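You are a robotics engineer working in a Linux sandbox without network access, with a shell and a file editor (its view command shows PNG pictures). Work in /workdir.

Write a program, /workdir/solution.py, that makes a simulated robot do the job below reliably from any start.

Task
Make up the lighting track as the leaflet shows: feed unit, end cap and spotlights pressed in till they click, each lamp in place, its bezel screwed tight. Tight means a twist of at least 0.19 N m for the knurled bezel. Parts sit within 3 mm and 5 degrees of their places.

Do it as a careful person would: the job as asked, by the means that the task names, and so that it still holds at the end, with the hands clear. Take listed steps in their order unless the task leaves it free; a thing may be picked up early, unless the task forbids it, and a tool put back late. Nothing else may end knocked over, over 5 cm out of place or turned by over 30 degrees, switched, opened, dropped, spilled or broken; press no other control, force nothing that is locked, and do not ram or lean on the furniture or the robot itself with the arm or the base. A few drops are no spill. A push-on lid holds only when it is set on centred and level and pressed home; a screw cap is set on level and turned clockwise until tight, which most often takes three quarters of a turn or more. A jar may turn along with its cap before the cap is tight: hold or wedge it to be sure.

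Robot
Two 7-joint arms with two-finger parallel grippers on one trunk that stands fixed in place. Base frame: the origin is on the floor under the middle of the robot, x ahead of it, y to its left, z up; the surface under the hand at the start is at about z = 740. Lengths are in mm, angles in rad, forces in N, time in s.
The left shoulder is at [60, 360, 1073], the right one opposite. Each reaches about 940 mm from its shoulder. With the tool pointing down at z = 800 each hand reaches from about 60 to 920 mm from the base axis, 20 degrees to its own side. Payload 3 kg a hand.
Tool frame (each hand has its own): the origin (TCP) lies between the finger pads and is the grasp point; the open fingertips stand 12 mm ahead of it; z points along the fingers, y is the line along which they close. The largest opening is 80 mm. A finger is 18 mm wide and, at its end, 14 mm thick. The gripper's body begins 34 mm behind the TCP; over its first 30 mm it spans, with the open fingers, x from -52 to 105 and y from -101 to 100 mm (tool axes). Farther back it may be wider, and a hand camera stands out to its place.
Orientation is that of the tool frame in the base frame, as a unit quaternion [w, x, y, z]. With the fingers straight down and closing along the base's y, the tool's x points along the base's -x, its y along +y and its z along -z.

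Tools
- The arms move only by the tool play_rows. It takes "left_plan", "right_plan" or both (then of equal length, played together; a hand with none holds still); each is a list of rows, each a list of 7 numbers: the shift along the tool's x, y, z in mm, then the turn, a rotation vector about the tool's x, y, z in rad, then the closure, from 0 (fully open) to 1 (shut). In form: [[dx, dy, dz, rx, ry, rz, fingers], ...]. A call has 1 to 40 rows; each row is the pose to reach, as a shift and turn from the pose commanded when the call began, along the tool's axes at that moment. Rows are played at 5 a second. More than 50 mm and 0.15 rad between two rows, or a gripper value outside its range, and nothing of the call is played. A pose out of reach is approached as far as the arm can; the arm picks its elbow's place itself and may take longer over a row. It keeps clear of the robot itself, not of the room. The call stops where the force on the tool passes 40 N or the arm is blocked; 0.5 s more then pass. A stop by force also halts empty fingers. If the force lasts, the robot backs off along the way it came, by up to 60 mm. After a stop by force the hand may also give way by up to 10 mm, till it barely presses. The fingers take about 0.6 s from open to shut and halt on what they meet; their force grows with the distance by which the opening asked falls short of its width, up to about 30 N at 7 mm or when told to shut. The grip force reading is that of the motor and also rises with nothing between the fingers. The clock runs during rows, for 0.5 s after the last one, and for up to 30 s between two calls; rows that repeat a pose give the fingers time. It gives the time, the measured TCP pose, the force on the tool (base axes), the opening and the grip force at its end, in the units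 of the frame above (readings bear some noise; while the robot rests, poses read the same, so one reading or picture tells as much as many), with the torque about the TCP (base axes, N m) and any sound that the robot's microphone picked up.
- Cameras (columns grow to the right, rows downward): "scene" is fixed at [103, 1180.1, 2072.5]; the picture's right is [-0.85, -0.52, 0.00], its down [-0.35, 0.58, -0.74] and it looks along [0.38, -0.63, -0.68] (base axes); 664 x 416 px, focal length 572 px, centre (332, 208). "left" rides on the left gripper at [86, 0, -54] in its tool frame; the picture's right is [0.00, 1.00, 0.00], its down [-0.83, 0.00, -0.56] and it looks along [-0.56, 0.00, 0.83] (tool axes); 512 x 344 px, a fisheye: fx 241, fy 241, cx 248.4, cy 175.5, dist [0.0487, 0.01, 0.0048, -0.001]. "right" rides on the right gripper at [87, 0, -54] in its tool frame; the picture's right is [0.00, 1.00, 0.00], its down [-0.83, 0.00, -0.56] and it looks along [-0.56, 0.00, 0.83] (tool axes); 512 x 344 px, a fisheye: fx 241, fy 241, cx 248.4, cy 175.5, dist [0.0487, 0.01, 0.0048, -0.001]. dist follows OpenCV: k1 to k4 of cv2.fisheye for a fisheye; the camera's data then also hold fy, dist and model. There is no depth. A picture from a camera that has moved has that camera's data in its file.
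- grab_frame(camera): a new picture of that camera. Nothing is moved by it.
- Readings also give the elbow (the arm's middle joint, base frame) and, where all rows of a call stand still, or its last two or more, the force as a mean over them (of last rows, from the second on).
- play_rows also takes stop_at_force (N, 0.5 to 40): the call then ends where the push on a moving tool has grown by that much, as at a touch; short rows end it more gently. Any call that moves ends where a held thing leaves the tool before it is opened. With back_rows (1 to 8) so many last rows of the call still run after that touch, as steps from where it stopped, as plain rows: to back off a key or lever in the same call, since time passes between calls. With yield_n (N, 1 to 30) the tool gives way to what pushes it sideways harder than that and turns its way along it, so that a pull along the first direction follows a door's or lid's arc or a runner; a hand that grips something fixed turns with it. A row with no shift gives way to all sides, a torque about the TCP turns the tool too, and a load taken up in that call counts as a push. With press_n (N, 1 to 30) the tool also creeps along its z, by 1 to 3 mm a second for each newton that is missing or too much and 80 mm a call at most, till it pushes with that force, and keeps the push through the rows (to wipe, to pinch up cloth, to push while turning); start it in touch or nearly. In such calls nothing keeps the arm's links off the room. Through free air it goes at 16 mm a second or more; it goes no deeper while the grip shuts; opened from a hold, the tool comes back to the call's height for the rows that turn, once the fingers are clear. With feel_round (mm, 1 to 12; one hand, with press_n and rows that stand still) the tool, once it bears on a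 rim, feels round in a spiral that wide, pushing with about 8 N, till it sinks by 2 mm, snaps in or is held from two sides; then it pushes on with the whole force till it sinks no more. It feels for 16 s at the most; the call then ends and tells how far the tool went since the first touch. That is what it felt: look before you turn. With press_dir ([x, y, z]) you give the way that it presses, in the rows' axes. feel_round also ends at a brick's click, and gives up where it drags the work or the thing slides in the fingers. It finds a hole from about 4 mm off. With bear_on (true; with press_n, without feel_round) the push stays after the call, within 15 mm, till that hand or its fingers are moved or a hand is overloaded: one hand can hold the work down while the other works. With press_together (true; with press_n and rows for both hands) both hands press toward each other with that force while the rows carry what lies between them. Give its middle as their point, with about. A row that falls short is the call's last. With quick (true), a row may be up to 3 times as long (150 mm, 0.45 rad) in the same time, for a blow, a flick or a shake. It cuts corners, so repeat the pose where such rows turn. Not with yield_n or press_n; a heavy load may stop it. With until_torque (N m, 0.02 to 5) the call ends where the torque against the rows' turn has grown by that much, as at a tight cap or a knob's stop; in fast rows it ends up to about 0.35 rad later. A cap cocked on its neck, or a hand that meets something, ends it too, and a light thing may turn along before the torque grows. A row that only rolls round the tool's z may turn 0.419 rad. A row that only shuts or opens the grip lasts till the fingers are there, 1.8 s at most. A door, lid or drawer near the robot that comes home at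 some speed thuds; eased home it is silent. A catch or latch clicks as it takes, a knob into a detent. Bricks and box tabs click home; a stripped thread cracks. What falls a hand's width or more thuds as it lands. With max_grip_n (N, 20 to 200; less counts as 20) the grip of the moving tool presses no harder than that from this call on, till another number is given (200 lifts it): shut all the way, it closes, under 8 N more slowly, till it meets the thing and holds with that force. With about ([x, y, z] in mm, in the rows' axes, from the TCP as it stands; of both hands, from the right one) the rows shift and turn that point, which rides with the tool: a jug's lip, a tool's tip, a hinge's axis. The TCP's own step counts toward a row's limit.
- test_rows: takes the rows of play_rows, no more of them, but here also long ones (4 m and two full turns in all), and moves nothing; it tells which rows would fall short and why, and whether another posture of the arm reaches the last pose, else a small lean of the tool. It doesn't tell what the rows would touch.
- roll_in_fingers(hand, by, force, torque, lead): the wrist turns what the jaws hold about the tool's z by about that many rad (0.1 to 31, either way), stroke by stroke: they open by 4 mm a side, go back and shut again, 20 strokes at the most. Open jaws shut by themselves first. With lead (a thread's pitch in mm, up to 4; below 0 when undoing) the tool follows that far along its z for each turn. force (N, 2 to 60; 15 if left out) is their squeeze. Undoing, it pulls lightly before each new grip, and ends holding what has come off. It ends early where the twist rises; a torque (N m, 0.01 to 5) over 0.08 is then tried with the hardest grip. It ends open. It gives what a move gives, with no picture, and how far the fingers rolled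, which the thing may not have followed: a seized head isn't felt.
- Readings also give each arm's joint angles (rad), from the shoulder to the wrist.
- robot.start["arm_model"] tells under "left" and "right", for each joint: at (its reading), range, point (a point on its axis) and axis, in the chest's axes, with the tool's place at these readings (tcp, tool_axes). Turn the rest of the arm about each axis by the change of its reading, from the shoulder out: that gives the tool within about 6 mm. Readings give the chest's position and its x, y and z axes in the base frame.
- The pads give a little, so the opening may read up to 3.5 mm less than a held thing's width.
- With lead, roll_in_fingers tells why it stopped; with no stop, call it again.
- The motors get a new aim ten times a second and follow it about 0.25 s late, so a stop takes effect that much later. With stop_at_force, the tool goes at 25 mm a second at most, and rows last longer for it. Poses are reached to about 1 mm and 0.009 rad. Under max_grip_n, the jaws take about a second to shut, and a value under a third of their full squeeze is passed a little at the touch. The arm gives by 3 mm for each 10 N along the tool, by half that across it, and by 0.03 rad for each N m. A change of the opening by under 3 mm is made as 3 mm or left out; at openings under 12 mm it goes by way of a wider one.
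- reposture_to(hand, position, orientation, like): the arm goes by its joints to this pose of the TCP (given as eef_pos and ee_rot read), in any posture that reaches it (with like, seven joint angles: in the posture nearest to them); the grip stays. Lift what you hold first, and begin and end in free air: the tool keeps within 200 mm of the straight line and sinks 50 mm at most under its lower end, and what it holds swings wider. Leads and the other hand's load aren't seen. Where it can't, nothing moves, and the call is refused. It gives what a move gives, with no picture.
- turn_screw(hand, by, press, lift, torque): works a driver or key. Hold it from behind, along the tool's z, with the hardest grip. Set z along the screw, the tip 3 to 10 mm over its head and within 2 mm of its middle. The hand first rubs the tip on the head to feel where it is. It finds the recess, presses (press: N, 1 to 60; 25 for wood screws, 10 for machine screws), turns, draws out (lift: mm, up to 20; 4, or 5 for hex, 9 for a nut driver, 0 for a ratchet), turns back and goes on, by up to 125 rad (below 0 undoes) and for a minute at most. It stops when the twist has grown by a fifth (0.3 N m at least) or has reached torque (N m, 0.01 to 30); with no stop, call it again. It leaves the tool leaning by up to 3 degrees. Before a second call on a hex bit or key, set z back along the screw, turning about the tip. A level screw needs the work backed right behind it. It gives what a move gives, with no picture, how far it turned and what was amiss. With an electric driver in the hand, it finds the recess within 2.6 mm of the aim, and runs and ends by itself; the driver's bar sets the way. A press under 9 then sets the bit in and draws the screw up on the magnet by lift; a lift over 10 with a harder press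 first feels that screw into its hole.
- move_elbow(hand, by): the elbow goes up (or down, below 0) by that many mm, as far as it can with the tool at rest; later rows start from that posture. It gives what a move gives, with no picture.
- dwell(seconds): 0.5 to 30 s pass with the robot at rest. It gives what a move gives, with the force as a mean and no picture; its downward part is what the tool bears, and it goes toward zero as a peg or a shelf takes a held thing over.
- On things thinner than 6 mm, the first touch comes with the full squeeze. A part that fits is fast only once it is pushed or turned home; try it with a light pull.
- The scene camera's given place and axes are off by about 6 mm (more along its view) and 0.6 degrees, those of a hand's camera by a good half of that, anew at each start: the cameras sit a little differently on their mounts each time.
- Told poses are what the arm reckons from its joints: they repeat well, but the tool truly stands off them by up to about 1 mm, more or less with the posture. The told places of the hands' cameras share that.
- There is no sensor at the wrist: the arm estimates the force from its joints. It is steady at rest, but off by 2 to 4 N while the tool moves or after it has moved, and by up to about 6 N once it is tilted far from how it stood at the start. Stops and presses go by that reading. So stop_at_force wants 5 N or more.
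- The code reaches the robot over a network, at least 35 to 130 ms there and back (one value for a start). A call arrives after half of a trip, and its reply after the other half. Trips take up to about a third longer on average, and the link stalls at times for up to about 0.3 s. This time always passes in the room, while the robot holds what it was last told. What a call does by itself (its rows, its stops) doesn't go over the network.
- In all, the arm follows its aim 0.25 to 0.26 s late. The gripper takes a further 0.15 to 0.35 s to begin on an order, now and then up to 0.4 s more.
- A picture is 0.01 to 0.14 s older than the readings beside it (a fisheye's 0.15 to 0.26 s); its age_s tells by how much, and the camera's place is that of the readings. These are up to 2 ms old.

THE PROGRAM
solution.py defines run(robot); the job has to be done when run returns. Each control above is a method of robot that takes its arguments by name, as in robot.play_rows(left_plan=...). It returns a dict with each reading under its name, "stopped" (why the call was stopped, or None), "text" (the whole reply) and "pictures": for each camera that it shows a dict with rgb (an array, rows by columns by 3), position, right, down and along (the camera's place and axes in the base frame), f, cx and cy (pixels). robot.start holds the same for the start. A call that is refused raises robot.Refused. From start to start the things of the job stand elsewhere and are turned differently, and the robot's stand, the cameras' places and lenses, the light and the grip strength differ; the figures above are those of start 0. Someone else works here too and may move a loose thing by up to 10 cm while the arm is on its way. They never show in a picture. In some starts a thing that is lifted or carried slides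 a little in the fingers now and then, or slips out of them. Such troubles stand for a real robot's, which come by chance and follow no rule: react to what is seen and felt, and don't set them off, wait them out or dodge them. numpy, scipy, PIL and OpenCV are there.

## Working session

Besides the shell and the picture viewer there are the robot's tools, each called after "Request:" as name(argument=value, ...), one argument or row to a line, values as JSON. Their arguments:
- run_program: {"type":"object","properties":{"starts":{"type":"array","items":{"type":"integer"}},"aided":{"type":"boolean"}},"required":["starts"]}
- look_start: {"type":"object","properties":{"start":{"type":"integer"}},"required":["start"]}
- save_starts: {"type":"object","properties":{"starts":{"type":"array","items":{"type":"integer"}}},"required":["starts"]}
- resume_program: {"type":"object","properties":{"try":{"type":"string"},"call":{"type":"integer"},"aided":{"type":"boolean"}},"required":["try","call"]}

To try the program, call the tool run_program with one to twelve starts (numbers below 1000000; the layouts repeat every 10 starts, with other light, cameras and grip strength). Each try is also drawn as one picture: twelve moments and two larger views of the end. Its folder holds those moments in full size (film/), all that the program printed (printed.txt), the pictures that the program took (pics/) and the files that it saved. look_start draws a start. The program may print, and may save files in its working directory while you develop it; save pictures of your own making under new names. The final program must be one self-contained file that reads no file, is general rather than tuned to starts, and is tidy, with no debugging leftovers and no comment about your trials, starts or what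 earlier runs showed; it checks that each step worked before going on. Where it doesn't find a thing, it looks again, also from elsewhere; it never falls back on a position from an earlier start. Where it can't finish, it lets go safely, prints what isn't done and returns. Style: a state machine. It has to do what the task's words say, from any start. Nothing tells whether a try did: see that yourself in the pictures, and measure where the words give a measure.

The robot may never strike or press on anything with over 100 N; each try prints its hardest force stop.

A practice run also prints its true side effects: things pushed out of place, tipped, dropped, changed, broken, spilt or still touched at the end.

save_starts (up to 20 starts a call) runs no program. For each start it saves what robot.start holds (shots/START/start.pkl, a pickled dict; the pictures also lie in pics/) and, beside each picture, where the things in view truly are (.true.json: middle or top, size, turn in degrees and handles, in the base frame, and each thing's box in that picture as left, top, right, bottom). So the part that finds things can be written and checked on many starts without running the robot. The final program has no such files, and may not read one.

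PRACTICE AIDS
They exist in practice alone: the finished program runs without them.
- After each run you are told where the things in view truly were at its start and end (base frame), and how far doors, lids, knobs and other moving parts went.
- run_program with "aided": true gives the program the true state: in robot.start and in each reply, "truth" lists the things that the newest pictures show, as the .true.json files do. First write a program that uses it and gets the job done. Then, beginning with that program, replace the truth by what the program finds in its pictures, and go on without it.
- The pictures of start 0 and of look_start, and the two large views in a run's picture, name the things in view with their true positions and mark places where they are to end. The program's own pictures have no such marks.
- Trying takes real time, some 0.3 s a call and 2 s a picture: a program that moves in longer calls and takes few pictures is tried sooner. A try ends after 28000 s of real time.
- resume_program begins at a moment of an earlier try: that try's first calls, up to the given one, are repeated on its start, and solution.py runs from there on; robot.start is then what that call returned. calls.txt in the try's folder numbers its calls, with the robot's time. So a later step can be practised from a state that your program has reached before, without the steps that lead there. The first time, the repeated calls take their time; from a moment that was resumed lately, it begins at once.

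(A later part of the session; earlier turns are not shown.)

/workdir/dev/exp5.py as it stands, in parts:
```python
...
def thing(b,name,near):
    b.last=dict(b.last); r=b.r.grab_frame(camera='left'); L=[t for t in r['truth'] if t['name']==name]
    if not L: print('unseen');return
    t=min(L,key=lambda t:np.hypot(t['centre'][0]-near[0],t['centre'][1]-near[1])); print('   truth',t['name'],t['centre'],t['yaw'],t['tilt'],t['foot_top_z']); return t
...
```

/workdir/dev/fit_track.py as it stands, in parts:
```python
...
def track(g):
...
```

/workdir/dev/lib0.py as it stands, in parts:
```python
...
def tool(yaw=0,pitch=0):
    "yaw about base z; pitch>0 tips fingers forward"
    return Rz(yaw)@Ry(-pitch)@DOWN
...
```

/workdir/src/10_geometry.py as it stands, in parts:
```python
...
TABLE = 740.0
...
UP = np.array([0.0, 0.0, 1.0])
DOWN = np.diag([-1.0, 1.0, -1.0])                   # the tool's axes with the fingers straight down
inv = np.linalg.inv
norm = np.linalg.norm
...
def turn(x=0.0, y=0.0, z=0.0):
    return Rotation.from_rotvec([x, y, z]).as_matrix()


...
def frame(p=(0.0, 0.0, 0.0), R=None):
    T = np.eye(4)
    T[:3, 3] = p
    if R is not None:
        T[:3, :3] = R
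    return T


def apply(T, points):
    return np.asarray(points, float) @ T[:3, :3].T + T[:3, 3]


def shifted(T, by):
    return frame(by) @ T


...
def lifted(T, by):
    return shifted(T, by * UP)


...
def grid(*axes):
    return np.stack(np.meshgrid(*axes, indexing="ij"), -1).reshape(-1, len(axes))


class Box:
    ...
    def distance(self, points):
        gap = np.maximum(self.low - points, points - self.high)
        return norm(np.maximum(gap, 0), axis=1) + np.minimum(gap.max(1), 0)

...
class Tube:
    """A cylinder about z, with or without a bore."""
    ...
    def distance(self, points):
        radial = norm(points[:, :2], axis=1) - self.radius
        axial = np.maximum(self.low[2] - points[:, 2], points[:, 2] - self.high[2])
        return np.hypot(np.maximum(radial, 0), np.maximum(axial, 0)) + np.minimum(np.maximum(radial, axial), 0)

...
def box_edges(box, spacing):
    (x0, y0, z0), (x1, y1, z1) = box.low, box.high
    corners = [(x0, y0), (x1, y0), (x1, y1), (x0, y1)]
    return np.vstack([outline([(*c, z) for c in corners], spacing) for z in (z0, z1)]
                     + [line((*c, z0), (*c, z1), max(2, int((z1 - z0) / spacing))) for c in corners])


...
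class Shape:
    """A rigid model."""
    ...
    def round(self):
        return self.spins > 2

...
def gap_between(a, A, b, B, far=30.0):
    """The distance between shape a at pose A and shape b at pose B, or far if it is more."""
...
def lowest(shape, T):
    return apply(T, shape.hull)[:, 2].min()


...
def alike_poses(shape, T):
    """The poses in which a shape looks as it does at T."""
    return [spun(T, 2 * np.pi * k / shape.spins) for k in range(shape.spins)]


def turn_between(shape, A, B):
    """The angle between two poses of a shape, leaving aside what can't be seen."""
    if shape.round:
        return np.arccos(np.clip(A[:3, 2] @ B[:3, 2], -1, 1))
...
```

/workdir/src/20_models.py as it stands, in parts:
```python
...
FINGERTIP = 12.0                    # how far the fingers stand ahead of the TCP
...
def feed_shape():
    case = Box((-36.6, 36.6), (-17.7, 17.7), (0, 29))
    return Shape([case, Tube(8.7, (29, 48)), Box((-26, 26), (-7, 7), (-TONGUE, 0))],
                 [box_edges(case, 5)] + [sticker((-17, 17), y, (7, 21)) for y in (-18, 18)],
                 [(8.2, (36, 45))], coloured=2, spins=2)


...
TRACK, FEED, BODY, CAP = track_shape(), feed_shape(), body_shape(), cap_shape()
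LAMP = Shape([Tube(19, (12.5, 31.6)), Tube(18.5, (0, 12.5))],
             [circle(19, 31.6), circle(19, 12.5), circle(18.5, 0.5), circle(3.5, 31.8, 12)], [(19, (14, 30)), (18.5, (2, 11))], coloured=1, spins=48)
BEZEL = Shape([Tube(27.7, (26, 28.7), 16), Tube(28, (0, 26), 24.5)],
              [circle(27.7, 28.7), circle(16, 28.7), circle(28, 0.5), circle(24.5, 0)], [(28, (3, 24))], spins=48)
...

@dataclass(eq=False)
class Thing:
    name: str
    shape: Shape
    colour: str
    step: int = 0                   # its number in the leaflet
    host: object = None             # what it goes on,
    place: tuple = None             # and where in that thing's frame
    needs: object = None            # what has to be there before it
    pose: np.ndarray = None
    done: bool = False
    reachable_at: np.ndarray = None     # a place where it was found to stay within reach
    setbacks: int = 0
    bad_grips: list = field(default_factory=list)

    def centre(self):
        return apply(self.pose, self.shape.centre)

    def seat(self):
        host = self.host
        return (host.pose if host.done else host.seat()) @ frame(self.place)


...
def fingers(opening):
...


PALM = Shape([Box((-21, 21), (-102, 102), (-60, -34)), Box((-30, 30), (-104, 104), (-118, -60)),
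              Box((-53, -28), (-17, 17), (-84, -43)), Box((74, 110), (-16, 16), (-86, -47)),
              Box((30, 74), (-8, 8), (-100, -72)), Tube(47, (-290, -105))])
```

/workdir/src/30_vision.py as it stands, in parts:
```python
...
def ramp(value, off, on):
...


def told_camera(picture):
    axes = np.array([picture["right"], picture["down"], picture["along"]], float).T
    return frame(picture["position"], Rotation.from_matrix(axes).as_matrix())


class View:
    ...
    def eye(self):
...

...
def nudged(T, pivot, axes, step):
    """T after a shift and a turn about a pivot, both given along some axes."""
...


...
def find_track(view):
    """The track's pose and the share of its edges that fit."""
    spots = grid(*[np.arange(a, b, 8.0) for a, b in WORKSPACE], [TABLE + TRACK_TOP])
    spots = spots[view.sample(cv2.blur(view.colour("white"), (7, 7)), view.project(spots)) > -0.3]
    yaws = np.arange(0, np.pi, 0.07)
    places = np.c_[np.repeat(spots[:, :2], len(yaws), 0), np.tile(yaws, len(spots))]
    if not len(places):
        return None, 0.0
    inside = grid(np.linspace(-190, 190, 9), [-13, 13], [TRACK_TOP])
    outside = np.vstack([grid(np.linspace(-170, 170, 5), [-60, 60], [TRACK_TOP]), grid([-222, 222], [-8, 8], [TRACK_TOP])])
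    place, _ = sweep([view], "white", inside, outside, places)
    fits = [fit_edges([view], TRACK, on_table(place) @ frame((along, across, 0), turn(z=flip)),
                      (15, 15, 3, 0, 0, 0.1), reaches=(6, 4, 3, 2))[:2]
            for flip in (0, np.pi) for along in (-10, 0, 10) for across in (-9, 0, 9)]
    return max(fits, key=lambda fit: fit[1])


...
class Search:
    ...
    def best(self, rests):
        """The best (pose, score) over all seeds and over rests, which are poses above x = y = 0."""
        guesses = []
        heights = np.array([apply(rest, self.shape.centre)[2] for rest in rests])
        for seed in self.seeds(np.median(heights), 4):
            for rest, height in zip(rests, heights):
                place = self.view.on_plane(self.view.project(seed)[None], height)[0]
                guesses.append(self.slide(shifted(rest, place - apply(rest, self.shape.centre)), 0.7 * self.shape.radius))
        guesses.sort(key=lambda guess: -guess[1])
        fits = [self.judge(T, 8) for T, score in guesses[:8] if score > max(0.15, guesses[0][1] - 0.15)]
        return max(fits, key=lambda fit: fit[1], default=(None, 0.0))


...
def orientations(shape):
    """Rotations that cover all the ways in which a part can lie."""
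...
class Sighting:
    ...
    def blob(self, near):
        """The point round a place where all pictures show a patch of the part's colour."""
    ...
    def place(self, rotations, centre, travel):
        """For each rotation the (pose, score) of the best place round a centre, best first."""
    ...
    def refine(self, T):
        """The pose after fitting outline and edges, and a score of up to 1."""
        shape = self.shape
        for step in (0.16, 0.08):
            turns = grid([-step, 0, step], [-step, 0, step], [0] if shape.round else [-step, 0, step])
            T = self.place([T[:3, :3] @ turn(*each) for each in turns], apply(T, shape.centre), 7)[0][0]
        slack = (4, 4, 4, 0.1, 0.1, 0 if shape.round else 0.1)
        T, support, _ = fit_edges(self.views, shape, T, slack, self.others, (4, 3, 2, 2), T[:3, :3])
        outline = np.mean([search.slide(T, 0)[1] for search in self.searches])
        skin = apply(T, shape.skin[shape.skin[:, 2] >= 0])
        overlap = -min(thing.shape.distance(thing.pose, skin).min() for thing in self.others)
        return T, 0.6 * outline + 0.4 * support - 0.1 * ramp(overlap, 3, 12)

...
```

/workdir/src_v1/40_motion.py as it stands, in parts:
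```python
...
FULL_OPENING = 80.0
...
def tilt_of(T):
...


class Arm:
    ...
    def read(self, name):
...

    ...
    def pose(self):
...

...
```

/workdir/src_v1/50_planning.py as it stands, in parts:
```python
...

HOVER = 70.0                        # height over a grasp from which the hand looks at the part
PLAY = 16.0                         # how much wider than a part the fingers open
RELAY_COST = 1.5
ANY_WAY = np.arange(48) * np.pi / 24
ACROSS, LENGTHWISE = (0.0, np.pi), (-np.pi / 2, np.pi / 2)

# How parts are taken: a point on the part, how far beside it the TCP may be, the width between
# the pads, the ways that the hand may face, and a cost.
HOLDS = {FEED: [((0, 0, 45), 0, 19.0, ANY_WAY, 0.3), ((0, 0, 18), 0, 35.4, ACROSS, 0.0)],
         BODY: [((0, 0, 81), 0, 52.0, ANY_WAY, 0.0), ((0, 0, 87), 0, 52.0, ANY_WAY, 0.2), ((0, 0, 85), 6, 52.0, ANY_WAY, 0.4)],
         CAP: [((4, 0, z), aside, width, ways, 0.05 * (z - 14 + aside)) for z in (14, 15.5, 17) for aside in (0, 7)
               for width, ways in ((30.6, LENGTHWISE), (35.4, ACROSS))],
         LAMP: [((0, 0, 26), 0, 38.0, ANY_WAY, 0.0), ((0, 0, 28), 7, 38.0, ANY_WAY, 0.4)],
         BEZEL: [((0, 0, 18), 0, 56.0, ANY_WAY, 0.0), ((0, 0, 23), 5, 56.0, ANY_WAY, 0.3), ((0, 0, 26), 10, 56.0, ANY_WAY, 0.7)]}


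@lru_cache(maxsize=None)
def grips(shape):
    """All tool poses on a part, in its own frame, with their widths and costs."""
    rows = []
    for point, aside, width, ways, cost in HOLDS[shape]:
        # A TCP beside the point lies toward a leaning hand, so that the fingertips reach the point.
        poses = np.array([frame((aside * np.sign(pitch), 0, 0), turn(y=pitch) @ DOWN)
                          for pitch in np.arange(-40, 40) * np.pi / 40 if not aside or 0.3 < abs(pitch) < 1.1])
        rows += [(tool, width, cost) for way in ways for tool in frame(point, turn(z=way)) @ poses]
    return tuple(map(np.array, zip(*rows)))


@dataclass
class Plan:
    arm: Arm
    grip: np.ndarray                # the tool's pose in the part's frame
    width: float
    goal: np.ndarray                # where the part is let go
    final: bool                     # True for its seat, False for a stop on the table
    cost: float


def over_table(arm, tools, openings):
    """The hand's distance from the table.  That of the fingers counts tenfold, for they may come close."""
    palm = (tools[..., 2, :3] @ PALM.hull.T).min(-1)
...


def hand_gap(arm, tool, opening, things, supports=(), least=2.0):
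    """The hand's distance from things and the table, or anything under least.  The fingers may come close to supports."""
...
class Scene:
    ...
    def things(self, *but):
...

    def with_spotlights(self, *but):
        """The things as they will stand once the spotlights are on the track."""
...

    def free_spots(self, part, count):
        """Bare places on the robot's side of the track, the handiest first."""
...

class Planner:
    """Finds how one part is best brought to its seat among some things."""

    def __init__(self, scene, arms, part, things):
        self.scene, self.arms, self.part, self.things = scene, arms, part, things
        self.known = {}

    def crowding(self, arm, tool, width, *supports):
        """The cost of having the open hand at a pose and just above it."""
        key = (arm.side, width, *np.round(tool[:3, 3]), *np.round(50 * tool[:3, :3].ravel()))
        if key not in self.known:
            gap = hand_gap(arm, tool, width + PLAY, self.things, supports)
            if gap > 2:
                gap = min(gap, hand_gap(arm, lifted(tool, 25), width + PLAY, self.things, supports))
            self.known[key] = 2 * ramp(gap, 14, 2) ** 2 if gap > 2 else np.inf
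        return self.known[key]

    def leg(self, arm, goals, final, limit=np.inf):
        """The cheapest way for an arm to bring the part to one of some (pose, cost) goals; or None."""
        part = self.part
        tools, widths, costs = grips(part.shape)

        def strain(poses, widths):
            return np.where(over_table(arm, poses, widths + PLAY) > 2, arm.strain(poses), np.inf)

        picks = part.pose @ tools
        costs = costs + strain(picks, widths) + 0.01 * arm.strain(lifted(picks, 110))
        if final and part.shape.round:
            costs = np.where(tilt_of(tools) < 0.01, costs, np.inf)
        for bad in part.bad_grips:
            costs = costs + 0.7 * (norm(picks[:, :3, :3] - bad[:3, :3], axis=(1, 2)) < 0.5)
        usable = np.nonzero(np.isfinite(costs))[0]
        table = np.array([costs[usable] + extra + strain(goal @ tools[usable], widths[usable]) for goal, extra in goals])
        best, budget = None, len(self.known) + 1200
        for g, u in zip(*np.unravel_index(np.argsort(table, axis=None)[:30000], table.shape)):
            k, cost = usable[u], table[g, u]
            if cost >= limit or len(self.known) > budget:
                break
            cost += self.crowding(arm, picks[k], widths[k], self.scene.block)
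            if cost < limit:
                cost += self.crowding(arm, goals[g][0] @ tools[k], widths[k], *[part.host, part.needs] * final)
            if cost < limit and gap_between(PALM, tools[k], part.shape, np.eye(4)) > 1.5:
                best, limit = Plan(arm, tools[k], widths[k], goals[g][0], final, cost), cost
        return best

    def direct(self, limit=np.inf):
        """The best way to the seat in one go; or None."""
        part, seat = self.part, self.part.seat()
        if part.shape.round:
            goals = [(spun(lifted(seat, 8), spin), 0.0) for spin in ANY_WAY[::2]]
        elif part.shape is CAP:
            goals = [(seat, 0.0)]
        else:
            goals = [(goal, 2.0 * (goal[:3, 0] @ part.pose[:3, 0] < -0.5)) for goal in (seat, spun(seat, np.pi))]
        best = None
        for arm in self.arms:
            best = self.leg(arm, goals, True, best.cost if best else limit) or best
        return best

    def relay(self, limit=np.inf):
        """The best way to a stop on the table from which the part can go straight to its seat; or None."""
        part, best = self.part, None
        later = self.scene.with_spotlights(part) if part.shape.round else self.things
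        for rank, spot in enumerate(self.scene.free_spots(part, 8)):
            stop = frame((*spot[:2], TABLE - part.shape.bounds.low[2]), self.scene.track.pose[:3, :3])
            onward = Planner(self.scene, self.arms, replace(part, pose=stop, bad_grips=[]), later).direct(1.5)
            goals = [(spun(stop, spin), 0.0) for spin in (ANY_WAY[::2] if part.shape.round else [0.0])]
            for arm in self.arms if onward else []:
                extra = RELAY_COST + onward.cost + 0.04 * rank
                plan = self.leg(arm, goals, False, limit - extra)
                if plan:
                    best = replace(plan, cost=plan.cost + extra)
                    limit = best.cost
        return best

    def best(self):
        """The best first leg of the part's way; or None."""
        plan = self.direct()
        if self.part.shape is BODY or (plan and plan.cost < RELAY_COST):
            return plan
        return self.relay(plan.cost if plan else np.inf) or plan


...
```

```bash
cd /workdir; python3 - <<'E'
p='src/30_vision.py'; s=open(p).read()
a=s.index("        skin = apply(T, shape.skin[shape.skin[:, 2] >= 0])")
s=s[:a]+'''        return T, 0.6 * outline + 0.4 * support - 0.1 * ramp(self.overlap(T), 3, 12)

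    def overlap(self, T):
        """How deep the part, but for its tongue, would be in other things."""
        skin = apply(T, self.shape.skin[self.shape.skin[:, 2] >= 0])
        return -min(thing.shape.distance(thing.pose, skin).min() for thing in self.others)

    def best(self, near, likely=()):
        """The best (pose, score) round a place; likely poses are tried in any case."""
        shape, guesses = self.shape, []
        for T, _ in self.place(orientations(shape), self.blob(near), 0.65 * shape.radius)[:200]:
            if len(guesses) < 10 and all(turn_between(shape, T, other) > 0.5 for other in guesses) and self.overlap(T) < 12:
                guesses.append(T)
        fits = [self.refine(T) for T in guesses + [T for T in likely if norm(T[:2, 3] - near[:2]) < 100]]
        T, score = max(fits, key=lambda fit: fit[1], default=(None, 0.0))
        if fits:
            fits += [self.refine(nudged(T, apply(T, shape.centre), T[:3, :3], np.r_[0, 0, 0, np.pi * axis])) for axis in np.eye(3)]
        return max(fits, key=lambda fit: fit[1], default=(None, 0.0))
'''
s=s.replace("        T, score = max(fits, key=lambda fit: fit[1], default=(None, 0.0))\n        if fits:\n","        if fits:\n            T = best_of(fits)[0]\n")
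s=s.replace("max(fits, key=lambda fit: fit[1], default=(None, 0.0))","best_of(fits)").replace("max(fits, key=lambda fit: fit[1])","best_of(fits)")
s=s.replace('''def told_camera(''','''def best_of(fits):
    """Of some (pose, score, ...) the one with the highest score."""
    return max(fits, key=lambda fit: fit[1], default=(None, 0.0))


def told_camera(''')
open(p,'w').write(s)
p='src/20_models.py'; s=open(p).read()
s=s.replace('''    case = Box((-36.6, 36.6), (-17.7, 17.7), (0, 29))
    return Shape([case, Tube(8.7, (29, 48)),''','''    case, rounded = (Box((-36.6, 36.6), (-17.7, 17.7), (0, top)) for top in (30, 28.3))
    return Shape([case, Tube(8.7, (30, 48)),''').replace("[box_edges(case, 5)]","[box_edges(rounded, 5)]")
s=s.replace("    bad_grips: list = field(default_factory=list)","    bad_tools: list = field(default_factory=list)       # tool poses that did not work for it")
open(p,'w').write(s)

p='src/50_planning.py'; s=open(p).read()
a=s.index("HOVER = "); b=s.index("@dataclass\nclass Plan")
s=s[:a]+'''HOVER = 70.0                        # height over a grasp from which the hand looks at the part
PLAY = 16.0                         # how much wider than a part the fingers open
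RELAY_COST = 1.5                    # of a stop on the table
ACROSS, LENGTHWISE = (0.0, np.pi), (-np.pi / 2, np.pi / 2)

# How parts are taken: the ways that the hand may face, the width between the pads, the stretch
# (sideways, height) that the pads can bear on, the best point for the TCP, and a cost.
HOLDS = {FEED: [(ACROSS, 35.4, (-15, 15), (3, 27), (0, 0, 18), 0.0),
                (np.arange(6) * np.pi / 3, 17.5, (0, 0), (30, 42), (0, 0, 44), 0.2),    # the flats of the gland's nut
                (LENGTHWISE, 73.4, (-15, 15), (3, 27), (0, 0, 18), 0.5),
                (LENGTHWISE, 17.5, (0, 0), (30, 46), (0, 0, 44), 0.9)],
         BODY: [(np.arange(48) * np.pi / 24, 52.0, (0, 0), (63, 90), (0, 0, 81), 0.0)],
         CAP: [(ACROSS, 35.4, (-14, 14), (1, 12), (4, 0, 14), 0.0), (LENGTHWISE, 30.6, (-16, 16), (1, 12), (4, 0, 14), 0.0)],
         LAMP: [((0.0,), 38.0, (0, 0), (0, 31), (0, 0, 26), 0.0)],
         BEZEL: [((0.0,), 56.0, (0, 0), (0, 28), (0, 0, 18), 0.0)]}
# The axes that may point up when a part is set down on the table.
RESTS = {FEED: [(0, 0, 1), (0, 1, 0), (0, -1, 0)], BODY: [(0, 1, 0), (0, -1, 0)],
         CAP: [(0, 0, 1), (0, 1, 0), (0, -1, 0), (-1, 0, 0), (0, 0, -1)],
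         LAMP: [(0, 0, 1), (1, 0, 0), (0, 0, -1)], BEZEL: [(0, 0, 1), (1, 0, 0), (0, 0, -1)]}


@lru_cache(maxsize=None)
def grips(shape):
    """All tool poses on a part, in its own frame, with their widths and costs."""
    tools, widths, costs = [], [], []
    for ways, width, sides, heights, point, cost in HOLDS[shape]:
        face = grid(np.arange(sides[0], sides[1] + 1, 2), [0], np.arange(heights[0], heights[1] + 1) - point[2])
        step = 4.0 if shape is BODY else 2.5
        poses, extras = [], []
        for shift in grid(np.arange(-5, 6) * step, [0], np.arange(-13, 5) * step):
            for pitch in np.arange(-40, 40) * np.pi / 40:
                R = turn(y=pitch) @ DOWN
                under = (face - shift) @ R
                borne = face[(np.abs(under[:, 0]) < 7.5) & (under[:, 2] > -5) & (under[:, 2] < FINGERTIP - 1.5)]
                if len(borne) and np.ptp(borne, axis=0).max() >= 4:
                    poses.append(frame(shift, R))
                    extras.append(0.02 * norm(shift) + 0.5 * ramp(np.ptp(borne, axis=0).sum(), 11 + 0.3 * np.ptp(sides), 4))
        for way in ways:
            tools.append(frame(point, turn(z=way)) @ np.array(poses))
            widths.append(np.full(len(poses), width))
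            costs.append(cost + np.array(extras))
    return np.concatenate(tools), np.concatenate(widths), np.concatenate(costs)


def upset(up):
    """By how many quarter turns a part is from upright, given the z of its own z."""
    return int(round(np.arccos(np.clip(up, -1, 1)) / (np.pi / 2)))


def resting(shape, R, spot):
    """The pose with these axes at which a shape touches the table, its middle over a spot."""
    T = frame(spot - R @ shape.centre, R)
    return lifted(T, TABLE - lowest(shape, T))


def spread(width):
    return np.minimum(width + PLAY, FULL_OPENING)


def backed_off(tool, by):
    """A tool pose after a move that is as upward as it can be without brushing what is between the fingers."""
    way = UP - tool[2, 1] * tool[:3, 1]
    return shifted(tool, by * way / norm(way))


'''+s[b:]
a=s.index("class Planner:")
s=s[:a]+'''class Planner:
    """Finds how one part is best brought to its seat among some things."""

    def __init__(self, scene, arms, part, things):
        self.scene, self.arms, self.part, self.things = scene, arms, part, things
        self.tools, self.widths, self.costs = grips(part.shape)
        self.poses = np.array(alike_poses(part.shape, part.pose) if part.shape.round else [part.pose])
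        self.picks = {arm: self.strains(arm, self.poses, np.arange(len(self.tools))) for arm in arms}
        self.known = {}

    def strains(self, arm, poses, chosen):
        """How awkward some of the grips (rows) are at some poses of the part (columns)."""
        tools = poses @ self.tools[chosen, None]
        strains = np.full(tools.shape[:2], np.inf)
        usable = tools[..., 2, 2] < -0.45
        tools, openings = tools[usable], (spread(self.widths[chosen, None]) * usable)[usable]
        costs = arm.strain(tools) + 0.01 * arm.strain(lifted(tools, 110))
        for bad in self.part.bad_tools:
            costs += 0.7 * ((norm(tools[:, :3, :3] - bad[:3, :3], axis=(1, 2)) < 0.5) & (norm(tools[:, :3, 3] - bad[:3, 3], axis=1) < 40))
        strains[usable] = np.where(over_table(arm, tools, openings) > 2, costs, np.inf)
        return strains

    def crowding(self, arm, tool, width, supports):
        """The cost of having the open hand at a pose and just above it."""
        key = (arm.side, width, *np.round(tool[:3, 3]), *np.round(50 * tool[:3, :3].ravel()))
        if key not in self.known:
            gap = hand_gap(arm, tool, spread(width), self.things, supports)
            if gap > 2:
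                gap = min(gap, hand_gap(arm, backed_off(tool, 25), spread(width), self.things, supports))
            self.known[key] = 2 * ramp(gap, 14, 2) ** 2 if gap > 2 else np.inf
        return self.known[key]

    def clearest(self, arm, k, poses, strains, supports, limit):
        """Of some poses of the part the one where grip k costs least, and that cost; (None, inf) if not under limit."""
        best = None, np.inf
        for index in np.argsort(strains):
            if strains[index] >= limit:
                break
            cost = strains[index] + self.crowding(arm, poses[index] @ self.tools[k], self.widths[k], supports)
            if cost < limit:
                best, limit = (poses[index], cost), cost
        return best

    def fits(self, k):
        """Whether in grip k nothing but the pads touches the part."""
        if k not in self.known:
            self.known[k] = all(gap_between(solid, self.tools[k], self.part.shape, np.eye(4)) > 1.5
                                for solid in (PALM, fingers(round(self.widths[k] + 5))))
        return self.known[k]

    def leg(self, goals, extras, final, limit):
        """The cheapest way, under limit, to bring the part to one of some poses with extra costs; or None."""
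        part, goals, best = self.part, np.array(goals), None
        supports = [part.host, part.needs] if final else []
        for arm in self.arms:
            least = self.costs + self.picks[arm].min(1)
            chosen = np.nonzero((least < limit) & ((tilt_of(self.tools) < 0.01) | (not (final and part.shape.round))))[0]
            places = self.strains(arm, goals, chosen) + extras
            least, budget = least[chosen] + places.min(1), len(self.known) + 1500
            for row in np.argsort(least):
                k = chosen[row]
                if least[row] >= limit - 0.02 or len(self.known) > budget:
                    break
                spare = limit - self.costs[k]
                start, first = self.clearest(arm, k, self.poses, self.picks[arm][k], [self.scene.block], spare - places[row].min())
                goal, second = self.clearest(arm, k, goals, places[row], supports, spare - first if first < np.inf else 0)
                if second < np.inf and self.fits(k):
                    limit = self.costs[k] + first + second
                    best = Plan(arm, inv(part.pose) @ start @ self.tools[k], self.widths[k],
                                goal @ inv(start) @ part.pose, final, limit)
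        return best

    def direct(self, limit=np.inf):
        """The best way to the seat in one go; or None."""
        part = self.part
        if part.shape.round:
            return self.leg(alike_poses(part.shape, lifted(part.seat(), 8)), 0.0, True, limit)
        goals = alike_poses(part.shape, part.seat())
        turned = [len(goals) > 1 and part.pose[2, 2] > 0.9 and goal[:3, 0] @ part.pose[:3, 0] < -0.5 for goal in goals]
        return self.leg(goals, 2.0 * np.array(turned), True, limit)

    def stops(self, most):
        """Poses on the table that are upset by at most so much, each with its cost."""
        part, along = self.part, self.scene.track.pose[:3, :3]
        for up in RESTS[part.shape]:
            level = upset(up[2])
            R = turn(*np.cross(up, UP) * np.pi / 2) if level < 2 else turn(x=np.pi)
            yaws = np.arange(12) * np.pi / 6 if level == 1 or (level and part.shape is CAP) else [0.0]
            for rank, spot in enumerate(self.scene.free_spots(part, 3 if level else 8) if level <= most else []):
                for yaw in yaws:
                    yield resting(part.shape, turn(z=yaw) @ along @ R, spot), level, RELAY_COST + 0.05 * rank

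    def relay(self, limit=np.inf, most=None):
        """The best way to a stop on the table from which the part gets on to its seat; or None."""
        part, best = self.part, None
        later = self.scene.with_spotlights(part) if part.shape.round else self.things
        for stop, level, cost in self.stops(upset(part.pose[2, 2]) if most is None else most):
            least = cost + level * (0.8 + RELAY_COST * part.shape.round)
            first = self.leg(alike_poses(part.shape, stop), 0.0, False, limit - least - 0.1)
            if first:
                onward = Planner(self.scene, self.arms, replace(part, pose=stop, bad_tools=[]), later)
                rest = onward.best(limit - cost - first.cost, level - 1)
                if rest:
                    limit = first.cost + cost + rest.cost
                    best = replace(first, cost=limit)
        return best

    def best(self, limit=np.inf, most=None):
        """The first leg of the part's best way; or None."""
        plan = self.direct(limit)
        limit = plan.cost if plan else limit
        return (self.relay(limit, most) if limit > RELAY_COST else None) or plan


def early_plan(scene, arms, part):
    """A relay for a part that the spotlights will be in the way of; or None."""
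    later = Planner(scene, arms, part, scene.with_spotlights(part)).best()
    if later and later.cost < RELAY_COST + 0.9:
        return None
    return Planner(scene, arms, part, scene.things(part)).relay(later.cost - 0.6 if later else np.inf)
'''
open(p,'w').write(s)
E
cat dev/t8.py
```

```text
exec(open('/workdir/dev/off.py').read())
class Rb: pass
COL={}
def scene_of(s):
    D=f'/workdir/runs/012_start{s}/'; rb=Rb(); rb.start=pickle.load(open(f'/workdir/shots/{s}/start.pkl','rb'))
    arms=[Arm(rb,h) for h in('left','right')]
    f=f'/workdir/dev/scene{s}.pkl'; S=Scene()
    if not os.path.exists(f):
        V=[loadv(D+n+'.pkl',h) for n,h in(('l0','left'),('r0','right'),('l2','left'))]; V1=loadv(D+'l1.pkl','left')
        truth={(t['name'],tuple(t['centre'])):t for n in('l0','r0','l2') for t in pickle.load(open(D+n+'.pkl','rb'))['truth']}.values()
        T,q=find_track(V[0]); S.track.pose=frame((725,round(T[1,3]/50)*50,740),turn(z=-np.pi/2)); S.leaflet.pose=find_leaflet([V1,V[0]])[0]
        for p in sorted(S.parts,key=lambda p:(-p.shape.radius,p.colour!='gold')):
            p.pose,sc=max((Search(v,p,S.things()).best(upright_rests(p.shape)) for v in V),key=lambda f:f[1])
            t=min((t for t in truth if KIND.get(t['name']) is p.shape),key=lambda t:norm(p.centre()[:2]-t['centre'][:2]))
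            R=turn(z=np.radians(t['yaw'])); p.pose=frame((*(np.array(t['centre'])-R@p.shape.centre)[:2],upright_rests(p.shape)[0][2,3]),R)
        st=[p for p in S.parts if p.shape in(BODY,FEED)]
        S.block.pose=frame((*np.mean([p.pose[:2,3] for p in st],0),TABLE),st[0].pose[:3,:3])
        pickle.dump({t.name:t.pose for t in S.things()},open(f,'wb'))
    d=pickle.load(open(f,'rb'))
    for t in [S.track,S.leaflet,S.block]+S.parts: t.pose=d[t.name]
    return arms,S
def desc(S,p,P):
    if P is None: return 'NONE'
    a=P.arm; A=p.pose@P.grip; B=P.goal@P.grip
    return f"{a.side[0]} {'' if P.final else 'relay'+str(P.goal[:2,3].round())} c{P.cost:.2f} z{P.grip[2,3]:.0f} w{P.width:.0f} tilt{tilt_of(A):.2f} roll{a.roll(A):.1f}/{a.roll(B):.1f} gap{hand_gap(a,A,P.width+PLAY,S.things(p),[S.block]):.0f}/{hand_gap(a,B,P.width+PLAY,S.things(p),[S.block,p.host,p.needs]):.0f}"
if __name__=='__main__':
  for s in map(int,sys.argv[1:]):
    arms,S=scene_of(s); print('==',s)
    for step in range(1,6):
        todo=[p for p in S.parts if p.step==step]
        if step==3:
            for p in S.parts:
                if p.step>3:
                    t0=time.time(); P=early_plan(S,arms,p)
                    if P: print('EARLY',p.name,desc(S,p,P),f'[{time.time()-t0:.1f}]'); p.pose=P.goal
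        todo.sort(key=lambda p:norm(p.pose[:2,3]-arms[0].shoulder[:2]))
        for p in todo:
            t0=time.time(); P=Planner(S,arms,p,S.things(p)).best(); out=''; c=P.cost-1.5*(not P.final) if P else 9
            if P and not P.final:
                out=desc(S,p,P)+' -> '; p.pose=P.goal; P=Planner(S,arms,p,S.things(p)).best()
            if c>.8 or time.time()-t0>3: print(f'{p.name:16}',out+desc(S,p,P),f'[{time.time()-t0:.1f}]',flush=True)
            p.pose=p.seat(); p.done=True
```

```bash
cd /workdir; ls; ls src dev; wc -l src/*.py; cat src/10_geometry.py
```

```text
__pycache__
dev
pics
runs
shots
solution.py
src
src_v1
start0
v
dev:
build.py
cam0.py
dbg.py
drops.py
eng.py
exp2.py
exp3.py
exp4.py
exp5.py
exp6.py
exp7.py
fit_track.py
lib0.py
log.py
mont.py
off.py
scene10.pkl
scene11.pkl
scene12.pkl
scene13.pkl
scene14.pkl
scene15.pkl
scene16.pkl
scene17.pkl
scene18.pkl
scene19.pkl
t1.py
t10.py
t11.py
t12.py
t13.py
t14.py
t15.py
t2.py
t3.py
t4.py
t5.py
t6.py
t7.py
t8.py
t9.py
v.py

src:
10_geometry.py
20_models.py
30_vision.py
40_motion.py
50_planning.py
60_job.py
  232 src/10_geometry.py
  116 src/20_models.py
  432 src/30_vision.py
  157 src/40_motion.py
  270 src/50_planning.py
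  363 src/60_job.py
 1570 total
"""Make up a lighting track with a two-armed robot.

The hand cameras find every part by its colour and fix its pose by fitting the edges of a
model.  A planner picks a grasp that is in reach and clear of everything else, both where the
part lies and where it goes.  A state machine takes the parts in the leaflet's order and checks
each step by touch, sound and sight.  Lengths are in mm, angles in rad, forces in N; poses are
4 x 4 matrices in the base frame.
"""
from dataclasses import dataclass, field, replace
from enum import Enum, auto
from functools import lru_cache

import cv2
import numpy as np
from scipy.spatial import ConvexHull
from scipy.spatial.transform import Rotation

TABLE = 740.0
WORKSPACE = ((400.0, 1060.0), (-520.0, 860.0))      # x and y range in which parts are sought
UP = np.array([0.0, 0.0, 1.0])
DOWN = np.diag([-1.0, 1.0, -1.0])                   # the tool's axes with the fingers straight down

inv = np.linalg.inv
norm = np.linalg.norm


# ---------------------------------------------------------------------------- poses and solids

def turn(x=0.0, y=0.0, z=0.0):
    return Rotation.from_rotvec([x, y, z]).as_matrix()


def turn_vector(R):
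    return Rotation.from_matrix(R).as_rotvec()


def frame(p=(0.0, 0.0, 0.0), R=None):
    T = np.eye(4)
    T[:3, 3] = p
    if R is not None:
        T[:3, :3] = R
    return T


def apply(T, points):
    return np.asarray(points, float) @ T[:3, :3].T + T[:3, 3]


def shifted(T, by):
    return frame(by) @ T


def spun(T, by):
    """T turned about its own z."""
    return T @ frame(R=turn(z=by))


def lifted(T, by):
    return shifted(T, by * UP)


def angle_between(A, B):
    return norm(turn_vector(A[:3, :3].T @ B[:3, :3]))


def wrap(angle):
    return (angle + np.pi) % (2 * np.pi) - np.pi


def grid(*axes):
    return np.stack(np.meshgrid(*axes, indexing="ij"), -1).reshape(-1, len(axes))


class Box:
    def __init__(self, xs, ys, zs):
        self.low, self.high = np.sort(np.array([xs, ys, zs], float)).T

    def span(self, origin, rays, grow):
        """The stretch of each ray that lies inside."""
        a, b = (self.low - grow - origin) / rays, (self.high + grow - origin) / rays
        return np.minimum(a, b).max(1), np.maximum(a, b).min(1)

    def distance(self, points):
        gap = np.maximum(self.low - points, points - self.high)
        return norm(np.maximum(gap, 0), axis=1) + np.minimum(gap.max(1), 0)

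    def skin(self, step):
        points = grid(*[np.linspace(a, b, 2 + int((b - a) / step)) for a, b in zip(self.low, self.high)])
        return points[self.distance(points) > -1e-6]


class Tube:
    """A cylinder about z, with or without a bore."""

    def __init__(self, radius, zs, bore=0.0):
        self.radius, self.bore = radius, bore
        self.low, self.high = np.array([[-radius, -radius, zs[0]], [radius, radius, zs[1]]], float)

    def span(self, origin, rays, grow):
        a, b = (rays[:, :2] ** 2).sum(1), rays[:, :2] @ origin[:2]

        def within(radius):
            square = b * b - a * (origin[:2] @ origin[:2] - radius ** 2)
            root = np.sqrt(np.maximum(square, 0))
            return np.where(square > 0, (-b - root) / a, np.inf), np.where(square > 0, (root - b) / a, -np.inf)

        enter, leave = within(self.radius + grow)
        ends = np.array([[self.low[2] - grow], [self.high[2] + grow]]) - origin[2]
        enter = np.maximum(enter, (ends / rays[:, 2]).min(0))
        leave = np.minimum(leave, (ends / rays[:, 2]).max(0))
        if self.bore:
            first, last = within(self.bore - grow)
            enter = np.where((first <= enter) & (enter < last), last, enter)
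        return enter, leave

    def distance(self, points):
        radial = norm(points[:, :2], axis=1) - self.radius
        axial = np.maximum(self.low[2] - points[:, 2], points[:, 2] - self.high[2])
        return np.hypot(np.maximum(radial, 0), np.maximum(axial, 0)) + np.minimum(np.maximum(radial, axial), 0)

    def skin(self, step):
        heights = np.linspace(self.low[2], self.high[2], 2 + int((self.high[2] - self.low[2]) / step))
        return np.vstack([circle(self.radius, z, 4 + int(7 * self.radius / step))[:, :3] for z in heights])


def cast(solids, T, eye, rays, grow=0.0):
    """How many ray lengths it is from the eye to the solids at pose T; inf where they are missed."""
    origin, rays = apply(inv(T), eye), rays @ T[:3, :3]
    rays = np.where(np.abs(rays) < 1e-9, 1e-9, rays)
    depth = np.full(len(rays), np.inf)
    for solid in solids:
        enter, leave = solid.span(origin, rays, grow)
        depth = np.where((enter < leave) & (leave > 0), np.minimum(depth, enter), depth)
    return depth


# Edges are sampled as rows of a point and a unit tangent.

def line(a, b, count):
    a, b = np.array(a, float), np.array(b, float)
    along = np.arange(1, count + 1)[:, None] / (count + 1)
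    return np.c_[a + along * (b - a), np.tile((b - a) / norm(b - a), (count, 1))]


def circle(radius, z, count=40):
    a = np.arange(count) * 2 * np.pi / count
    return np.c_[radius * np.cos(a), radius * np.sin(a), np.full(count, z), -np.sin(a), np.cos(a), 0 * a]


def outline(corners, spacing):
    return np.vstack([line(a, b, max(2, int(norm(np.subtract(a, b)) / spacing)))
                      for a, b in zip(corners, corners[1:] + corners[:1])])


def box_edges(box, spacing):
    (x0, y0, z0), (x1, y1, z1) = box.low, box.high
    corners = [(x0, y0), (x1, y0), (x1, y1), (x0, y1)]
    return np.vstack([outline([(*c, z) for c in corners], spacing) for z in (z0, z1)]
                     + [line((*c, z0), (*c, z1), max(2, int((z1 - z0) / spacing))) for c in corners])


def sticker(xs, y, zs):
    return outline([(xs[0], y, zs[0]), (xs[1], y, zs[0]), (xs[1], y, zs[1]), (xs[0], y, zs[1])], 5)


@dataclass(eq=False)
class Shape:
    """A rigid model."""
    solids: list
    lines: list = field(default_factory=list)
    flanks: tuple = ()              # (radius, z range) of cylinders whose outline shows
    coloured: int = None            # so many of the solids have the part's colour, the others are grey
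    spins: int = 1                  # in so many turns about its z it looks the same

    @property
    def round(self):
        return self.spins > 2

    def __post_init__(self):
        low = np.min([s.low for s in self.solids], 0)
        high = np.max([s.high for s in self.solids], 0)
        self.coloured = self.coloured or len(self.solids)
        self.centre, self.radius = (low + high) / 2, norm(high - low) / 2
        self.bounds = Box(*zip(low, high))
        self.skin = np.vstack([s.skin(max(7.0, self.radius / 14)) for s in self.solids])
        self.hull = self.skin[ConvexHull(self.skin).vertices]

    def edges(self, eye):
        """The edges for an eye that is given in the shape's own frame."""
        edges = list(self.lines)
        for radius, (z0, z1) in self.flanks:
            spread = np.arccos(min(1.0, radius / norm(eye[:2])))
            for a in np.arctan2(eye[1], eye[0]) + np.array([-spread, spread]):
                x, y = radius * np.cos(a), radius * np.sin(a)
                edges.append(line((x, y, z0), (x, y, z1), max(2, int((z1 - z0) / 2.5))))
        return np.vstack(edges)

    def distance(self, T, points):
        points = apply(inv(T), points)
        return np.min([s.distance(points) for s in self.solids], 0)


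def gap_between(a, A, b, B, far=30.0):
    """The distance between shape a at pose A and shape b at pose B, or far if it is more."""
    gap = far
    if norm(apply(A, a.centre) - apply(B, b.centre)) < a.radius + b.radius + far:
        for skin, shape, T in ((a.skin, b, inv(B) @ A), (b.skin, a, inv(A) @ B)):
            points = apply(T, skin)
            points = points[shape.bounds.distance(points) < gap]
            if len(points):
                gap = min(gap, *(solid.distance(points).min() for solid in shape.solids))
    return gap


def lowest(shape, T):
    return apply(T, shape.hull)[:, 2].min()


def highest(shape, T):
    return apply(T, shape.hull)[:, 2].max()


def alike_poses(shape, T):
    """The poses in which a shape looks as it does at T."""
    return [spun(T, 2 * np.pi * k / shape.spins) for k in range(shape.spins)]


def turn_between(shape, A, B):
    """The angle between two poses of a shape, leaving aside what can't be seen."""
    if shape.round:
        return np.arccos(np.clip(A[:3, 2] @ B[:3, 2], -1, 1))
    return min(angle_between(A, each) for each in alike_poses(shape, B))
```

```bash
cd /workdir; cat src/20_models.py
```

```text
# ---------------------------------------------------------------------------- the things

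# The track's x runs from the feed end to the cap end, its stickers face -y, and z = 0 is the
# table.  Parts that click in have their origin on the face that comes to lie on the track.
TRACK_TOP = 36.0
POCKETS = (-155.0, -65.0, 25.0, 115.0)
CAP_POCKET = 186.0
TONGUE = 16.0
BLOCK_TOP = 22.0
CUP_FLOOR, CUP_RIM = 84.0, 104.0    # heights on a spotlight body
BEZEL_TIGHT = 92.3                  # height of a tight bezel's lower edge on the body
THREAD_TRAVEL, THREAD_PITCH = 3.0, 1.5
FINGERTIP = 12.0                    # how far the fingers stand ahead of the TCP


def track_shape():
    top, web = TRACK_TOP, TRACK_TOP - 5
    solids = [Box((194, 200), (-8, 8), (0, top)), Box((-200, 200), (-8, 8), (0, 17))]
    lines = [line((200, -18, top), (200, 18, top), 8), line((194, -8, top), (194, 8, top), 4)]
    for side in (-1, 1):
        solids.append(Box((-200, 200), (8 * side, 18 * side), (0, top)))
        lines += [line((-200, y * side, top), (194, y * side, top), 50) for y in (8, 18)]
        lines += [line((x, 18 * side, 5), (x, 18 * side, top), 5) for x in (-200, 200)]
        for x in (-110, 70):
            solids.append(Box((x - 12, x + 12), (18 * side, 42 * side), (0, 2.5)))
            lines.append(line((x - 12, 42 * side, 2.5), (x + 12, 42 * side, 2.5), 5))
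            lines += [line((x + dx, 21 * side, 2.5), (x + dx, 42 * side, 2.5), 5) for dx in (-12, 12)]
    ends = [-200] + [x + dx for x in POCKETS for dx in (-28, 28)] + [CAP_POCKET - 8]
    solids += [Box(xs, (-9, 9), (0, web)) for xs in zip(ends[::2], ends[1::2])]
    lines += [line((x, -8, web), (x, 8, web), 6) for x in ends]
    lines += [sticker((x - 16, x + 16), -18.2, (12, 30)) for x in POCKETS[1:]]
    return Shape(solids, lines)


def feed_shape():
    case, rounded = (Box((-36.6, 36.6), (-17.7, 17.7), (0, top)) for top in (30, 28.3))
    return Shape([case, Tube(8.7, (30, 48)), Box((-26, 26), (-7, 7), (-TONGUE, 0))],
                 [box_edges(rounded, 5)] + [sticker((-17, 17), y, (7, 21)) for y in (-18, 18)],
                 [(8.2, (36, 45))], coloured=2, spins=2)


def body_shape():
    base = Box((-32.7, 32.7), (-14.5, 14.5), (0, 19.5))
    return Shape([base, Tube(6, (19, 30)), Tube(25, (30, 62)), Tube(26, (62, CUP_FLOOR)),
                  Tube(26, (CUP_FLOOR, 90), 19.5), Tube(23.6, (90, CUP_RIM), 19.5),
                  Box((-26, 26), (-7, 7), (-TONGUE, 0))],
                 [box_edges(base, 4), circle(23.6, CUP_RIM), circle(19.5, CUP_RIM), circle(26, 62)],
                 [(26, (63, 88)), (23.6, (92, 103)), (6, (20, 30))], coloured=6, spins=2)


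def cap_shape():
    solids = [Box((-11.3, 19.3), (-17.7, 17.7), (0, 12.6)), Box((-7, 7), (-7, 7), (-15, 0)),
              Box((15.3, 19.3), (-17.7, 17.7), (-15, 0))]
    return Shape(solids, [box_edges(solids[0], 3.5)]
                 + [line((x, y, -14), (x, y, -1), 4) for box in solids[1:] for x, y in
                    grid([box.low[0], box.high[0]], [box.low[1], box.high[1]])]
                 + [outline([(15.3, -17.7, -15), (19.3, -17.7, -15), (19.3, 17.7, -15), (15.3, 17.7, -15)], 6)])


TRACK, FEED, BODY, CAP = track_shape(), feed_shape(), body_shape(), cap_shape()
LAMP = Shape([Tube(19, (12.5, 31.6)), Tube(18.5, (0, 12.5))],
             [circle(19, 31.6), circle(19, 12.5), circle(18.5, 0.5), circle(3.5, 31.8, 12)], [(19, (14, 30)), (18.5, (2, 11))], coloured=1, spins=48)
BEZEL = Shape([Tube(27.7, (26, 28.7), 16), Tube(28, (0, 26), 24.5)],
              [circle(27.7, 28.7), circle(16, 28.7), circle(28, 0.5), circle(24.5, 0)], [(28, (3, 24))], spins=48)
BLOCK = Shape([Box((-95, 95), (-72, 72), (0, BLOCK_TOP))])
BLOCK_SLOTS = grid([-48.0, 48.0], [-43.0, 43.0], [BLOCK_TOP])
SHEET = Shape([Box((-210, 210), (0, 12), (0, 300))])    # the leaflet, hinged back about its x
SHEET_LEAN = turn(x=-0.49)


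@dataclass(eq=False)
class Thing:
    name: str
    shape: Shape
    colour: str
    step: int = 0                   # its number in the leaflet
    host: object = None             # what it goes on,
    place: tuple = None             # and where in that thing's frame
    needs: object = None            # what has to be there before it
    pose: np.ndarray = None
    done: bool = False
    reachable_at: np.ndarray = None     # a place where it was found to stay within reach
    setbacks: int = 0
    bad_tools: list = field(default_factory=list)       # tool poses that did not work for it

    def centre(self):
        return apply(self.pose, self.shape.centre)

    def seat(self):
        host = self.host
        return (host.pose if host.done else host.seat()) @ frame(self.place)


def leaflet_parts(track):
    """What the leaflet puts on the track."""
    parts = [Thing("feed unit", FEED, "grey", 1, track, (POCKETS[0], 0, TRACK_TOP), track),
             Thing("end cap", CAP, "black", 2, track, (CAP_POCKET, 0, TRACK_TOP), track)]
    for x, finish, tint in zip(POCKETS[1:], ("black", "white", "gold"), ("orange", "pink", "green")):
        body = Thing(f"{finish} spotlight", BODY, finish, 3, track, (x, 0, TRACK_TOP), track)
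        lamp = Thing(f"{tint} lamp", LAMP, tint, 4, body, (0, 0, CUP_FLOOR), body)
        parts += [body, lamp, Thing(f"{finish} bezel", BEZEL, finish, 5, body, (0, 0, BEZEL_TIGHT), lamp)]
    return sorted(parts, key=lambda part: part.step)


@lru_cache(maxsize=None)
def fingers(opening):
    return Shape([Box((-half, half), (side * (opening / 2 + inner), side * (opening / 2 + outer)), zs)
                  for side in (-1, 1)
                  for half, inner, outer, zs in ((9, 0, 14, (-6, FINGERTIP)), (10, 10, 22, (-16, -6)), (11, 12, 28, (-34, -16)))])


PALM = Shape([Box((-21, 21), (-102, 102), (-60, -34)), Box((-30, 30), (-104, 104), (-118, -60)),
              Box((-53, -28), (-17, 17), (-84, -43)), Box((74, 110), (-16, 16), (-86, -47)),
              Box((30, 74), (-8, 8), (-100, -72)), Tube(47, (-290, -105))])
```

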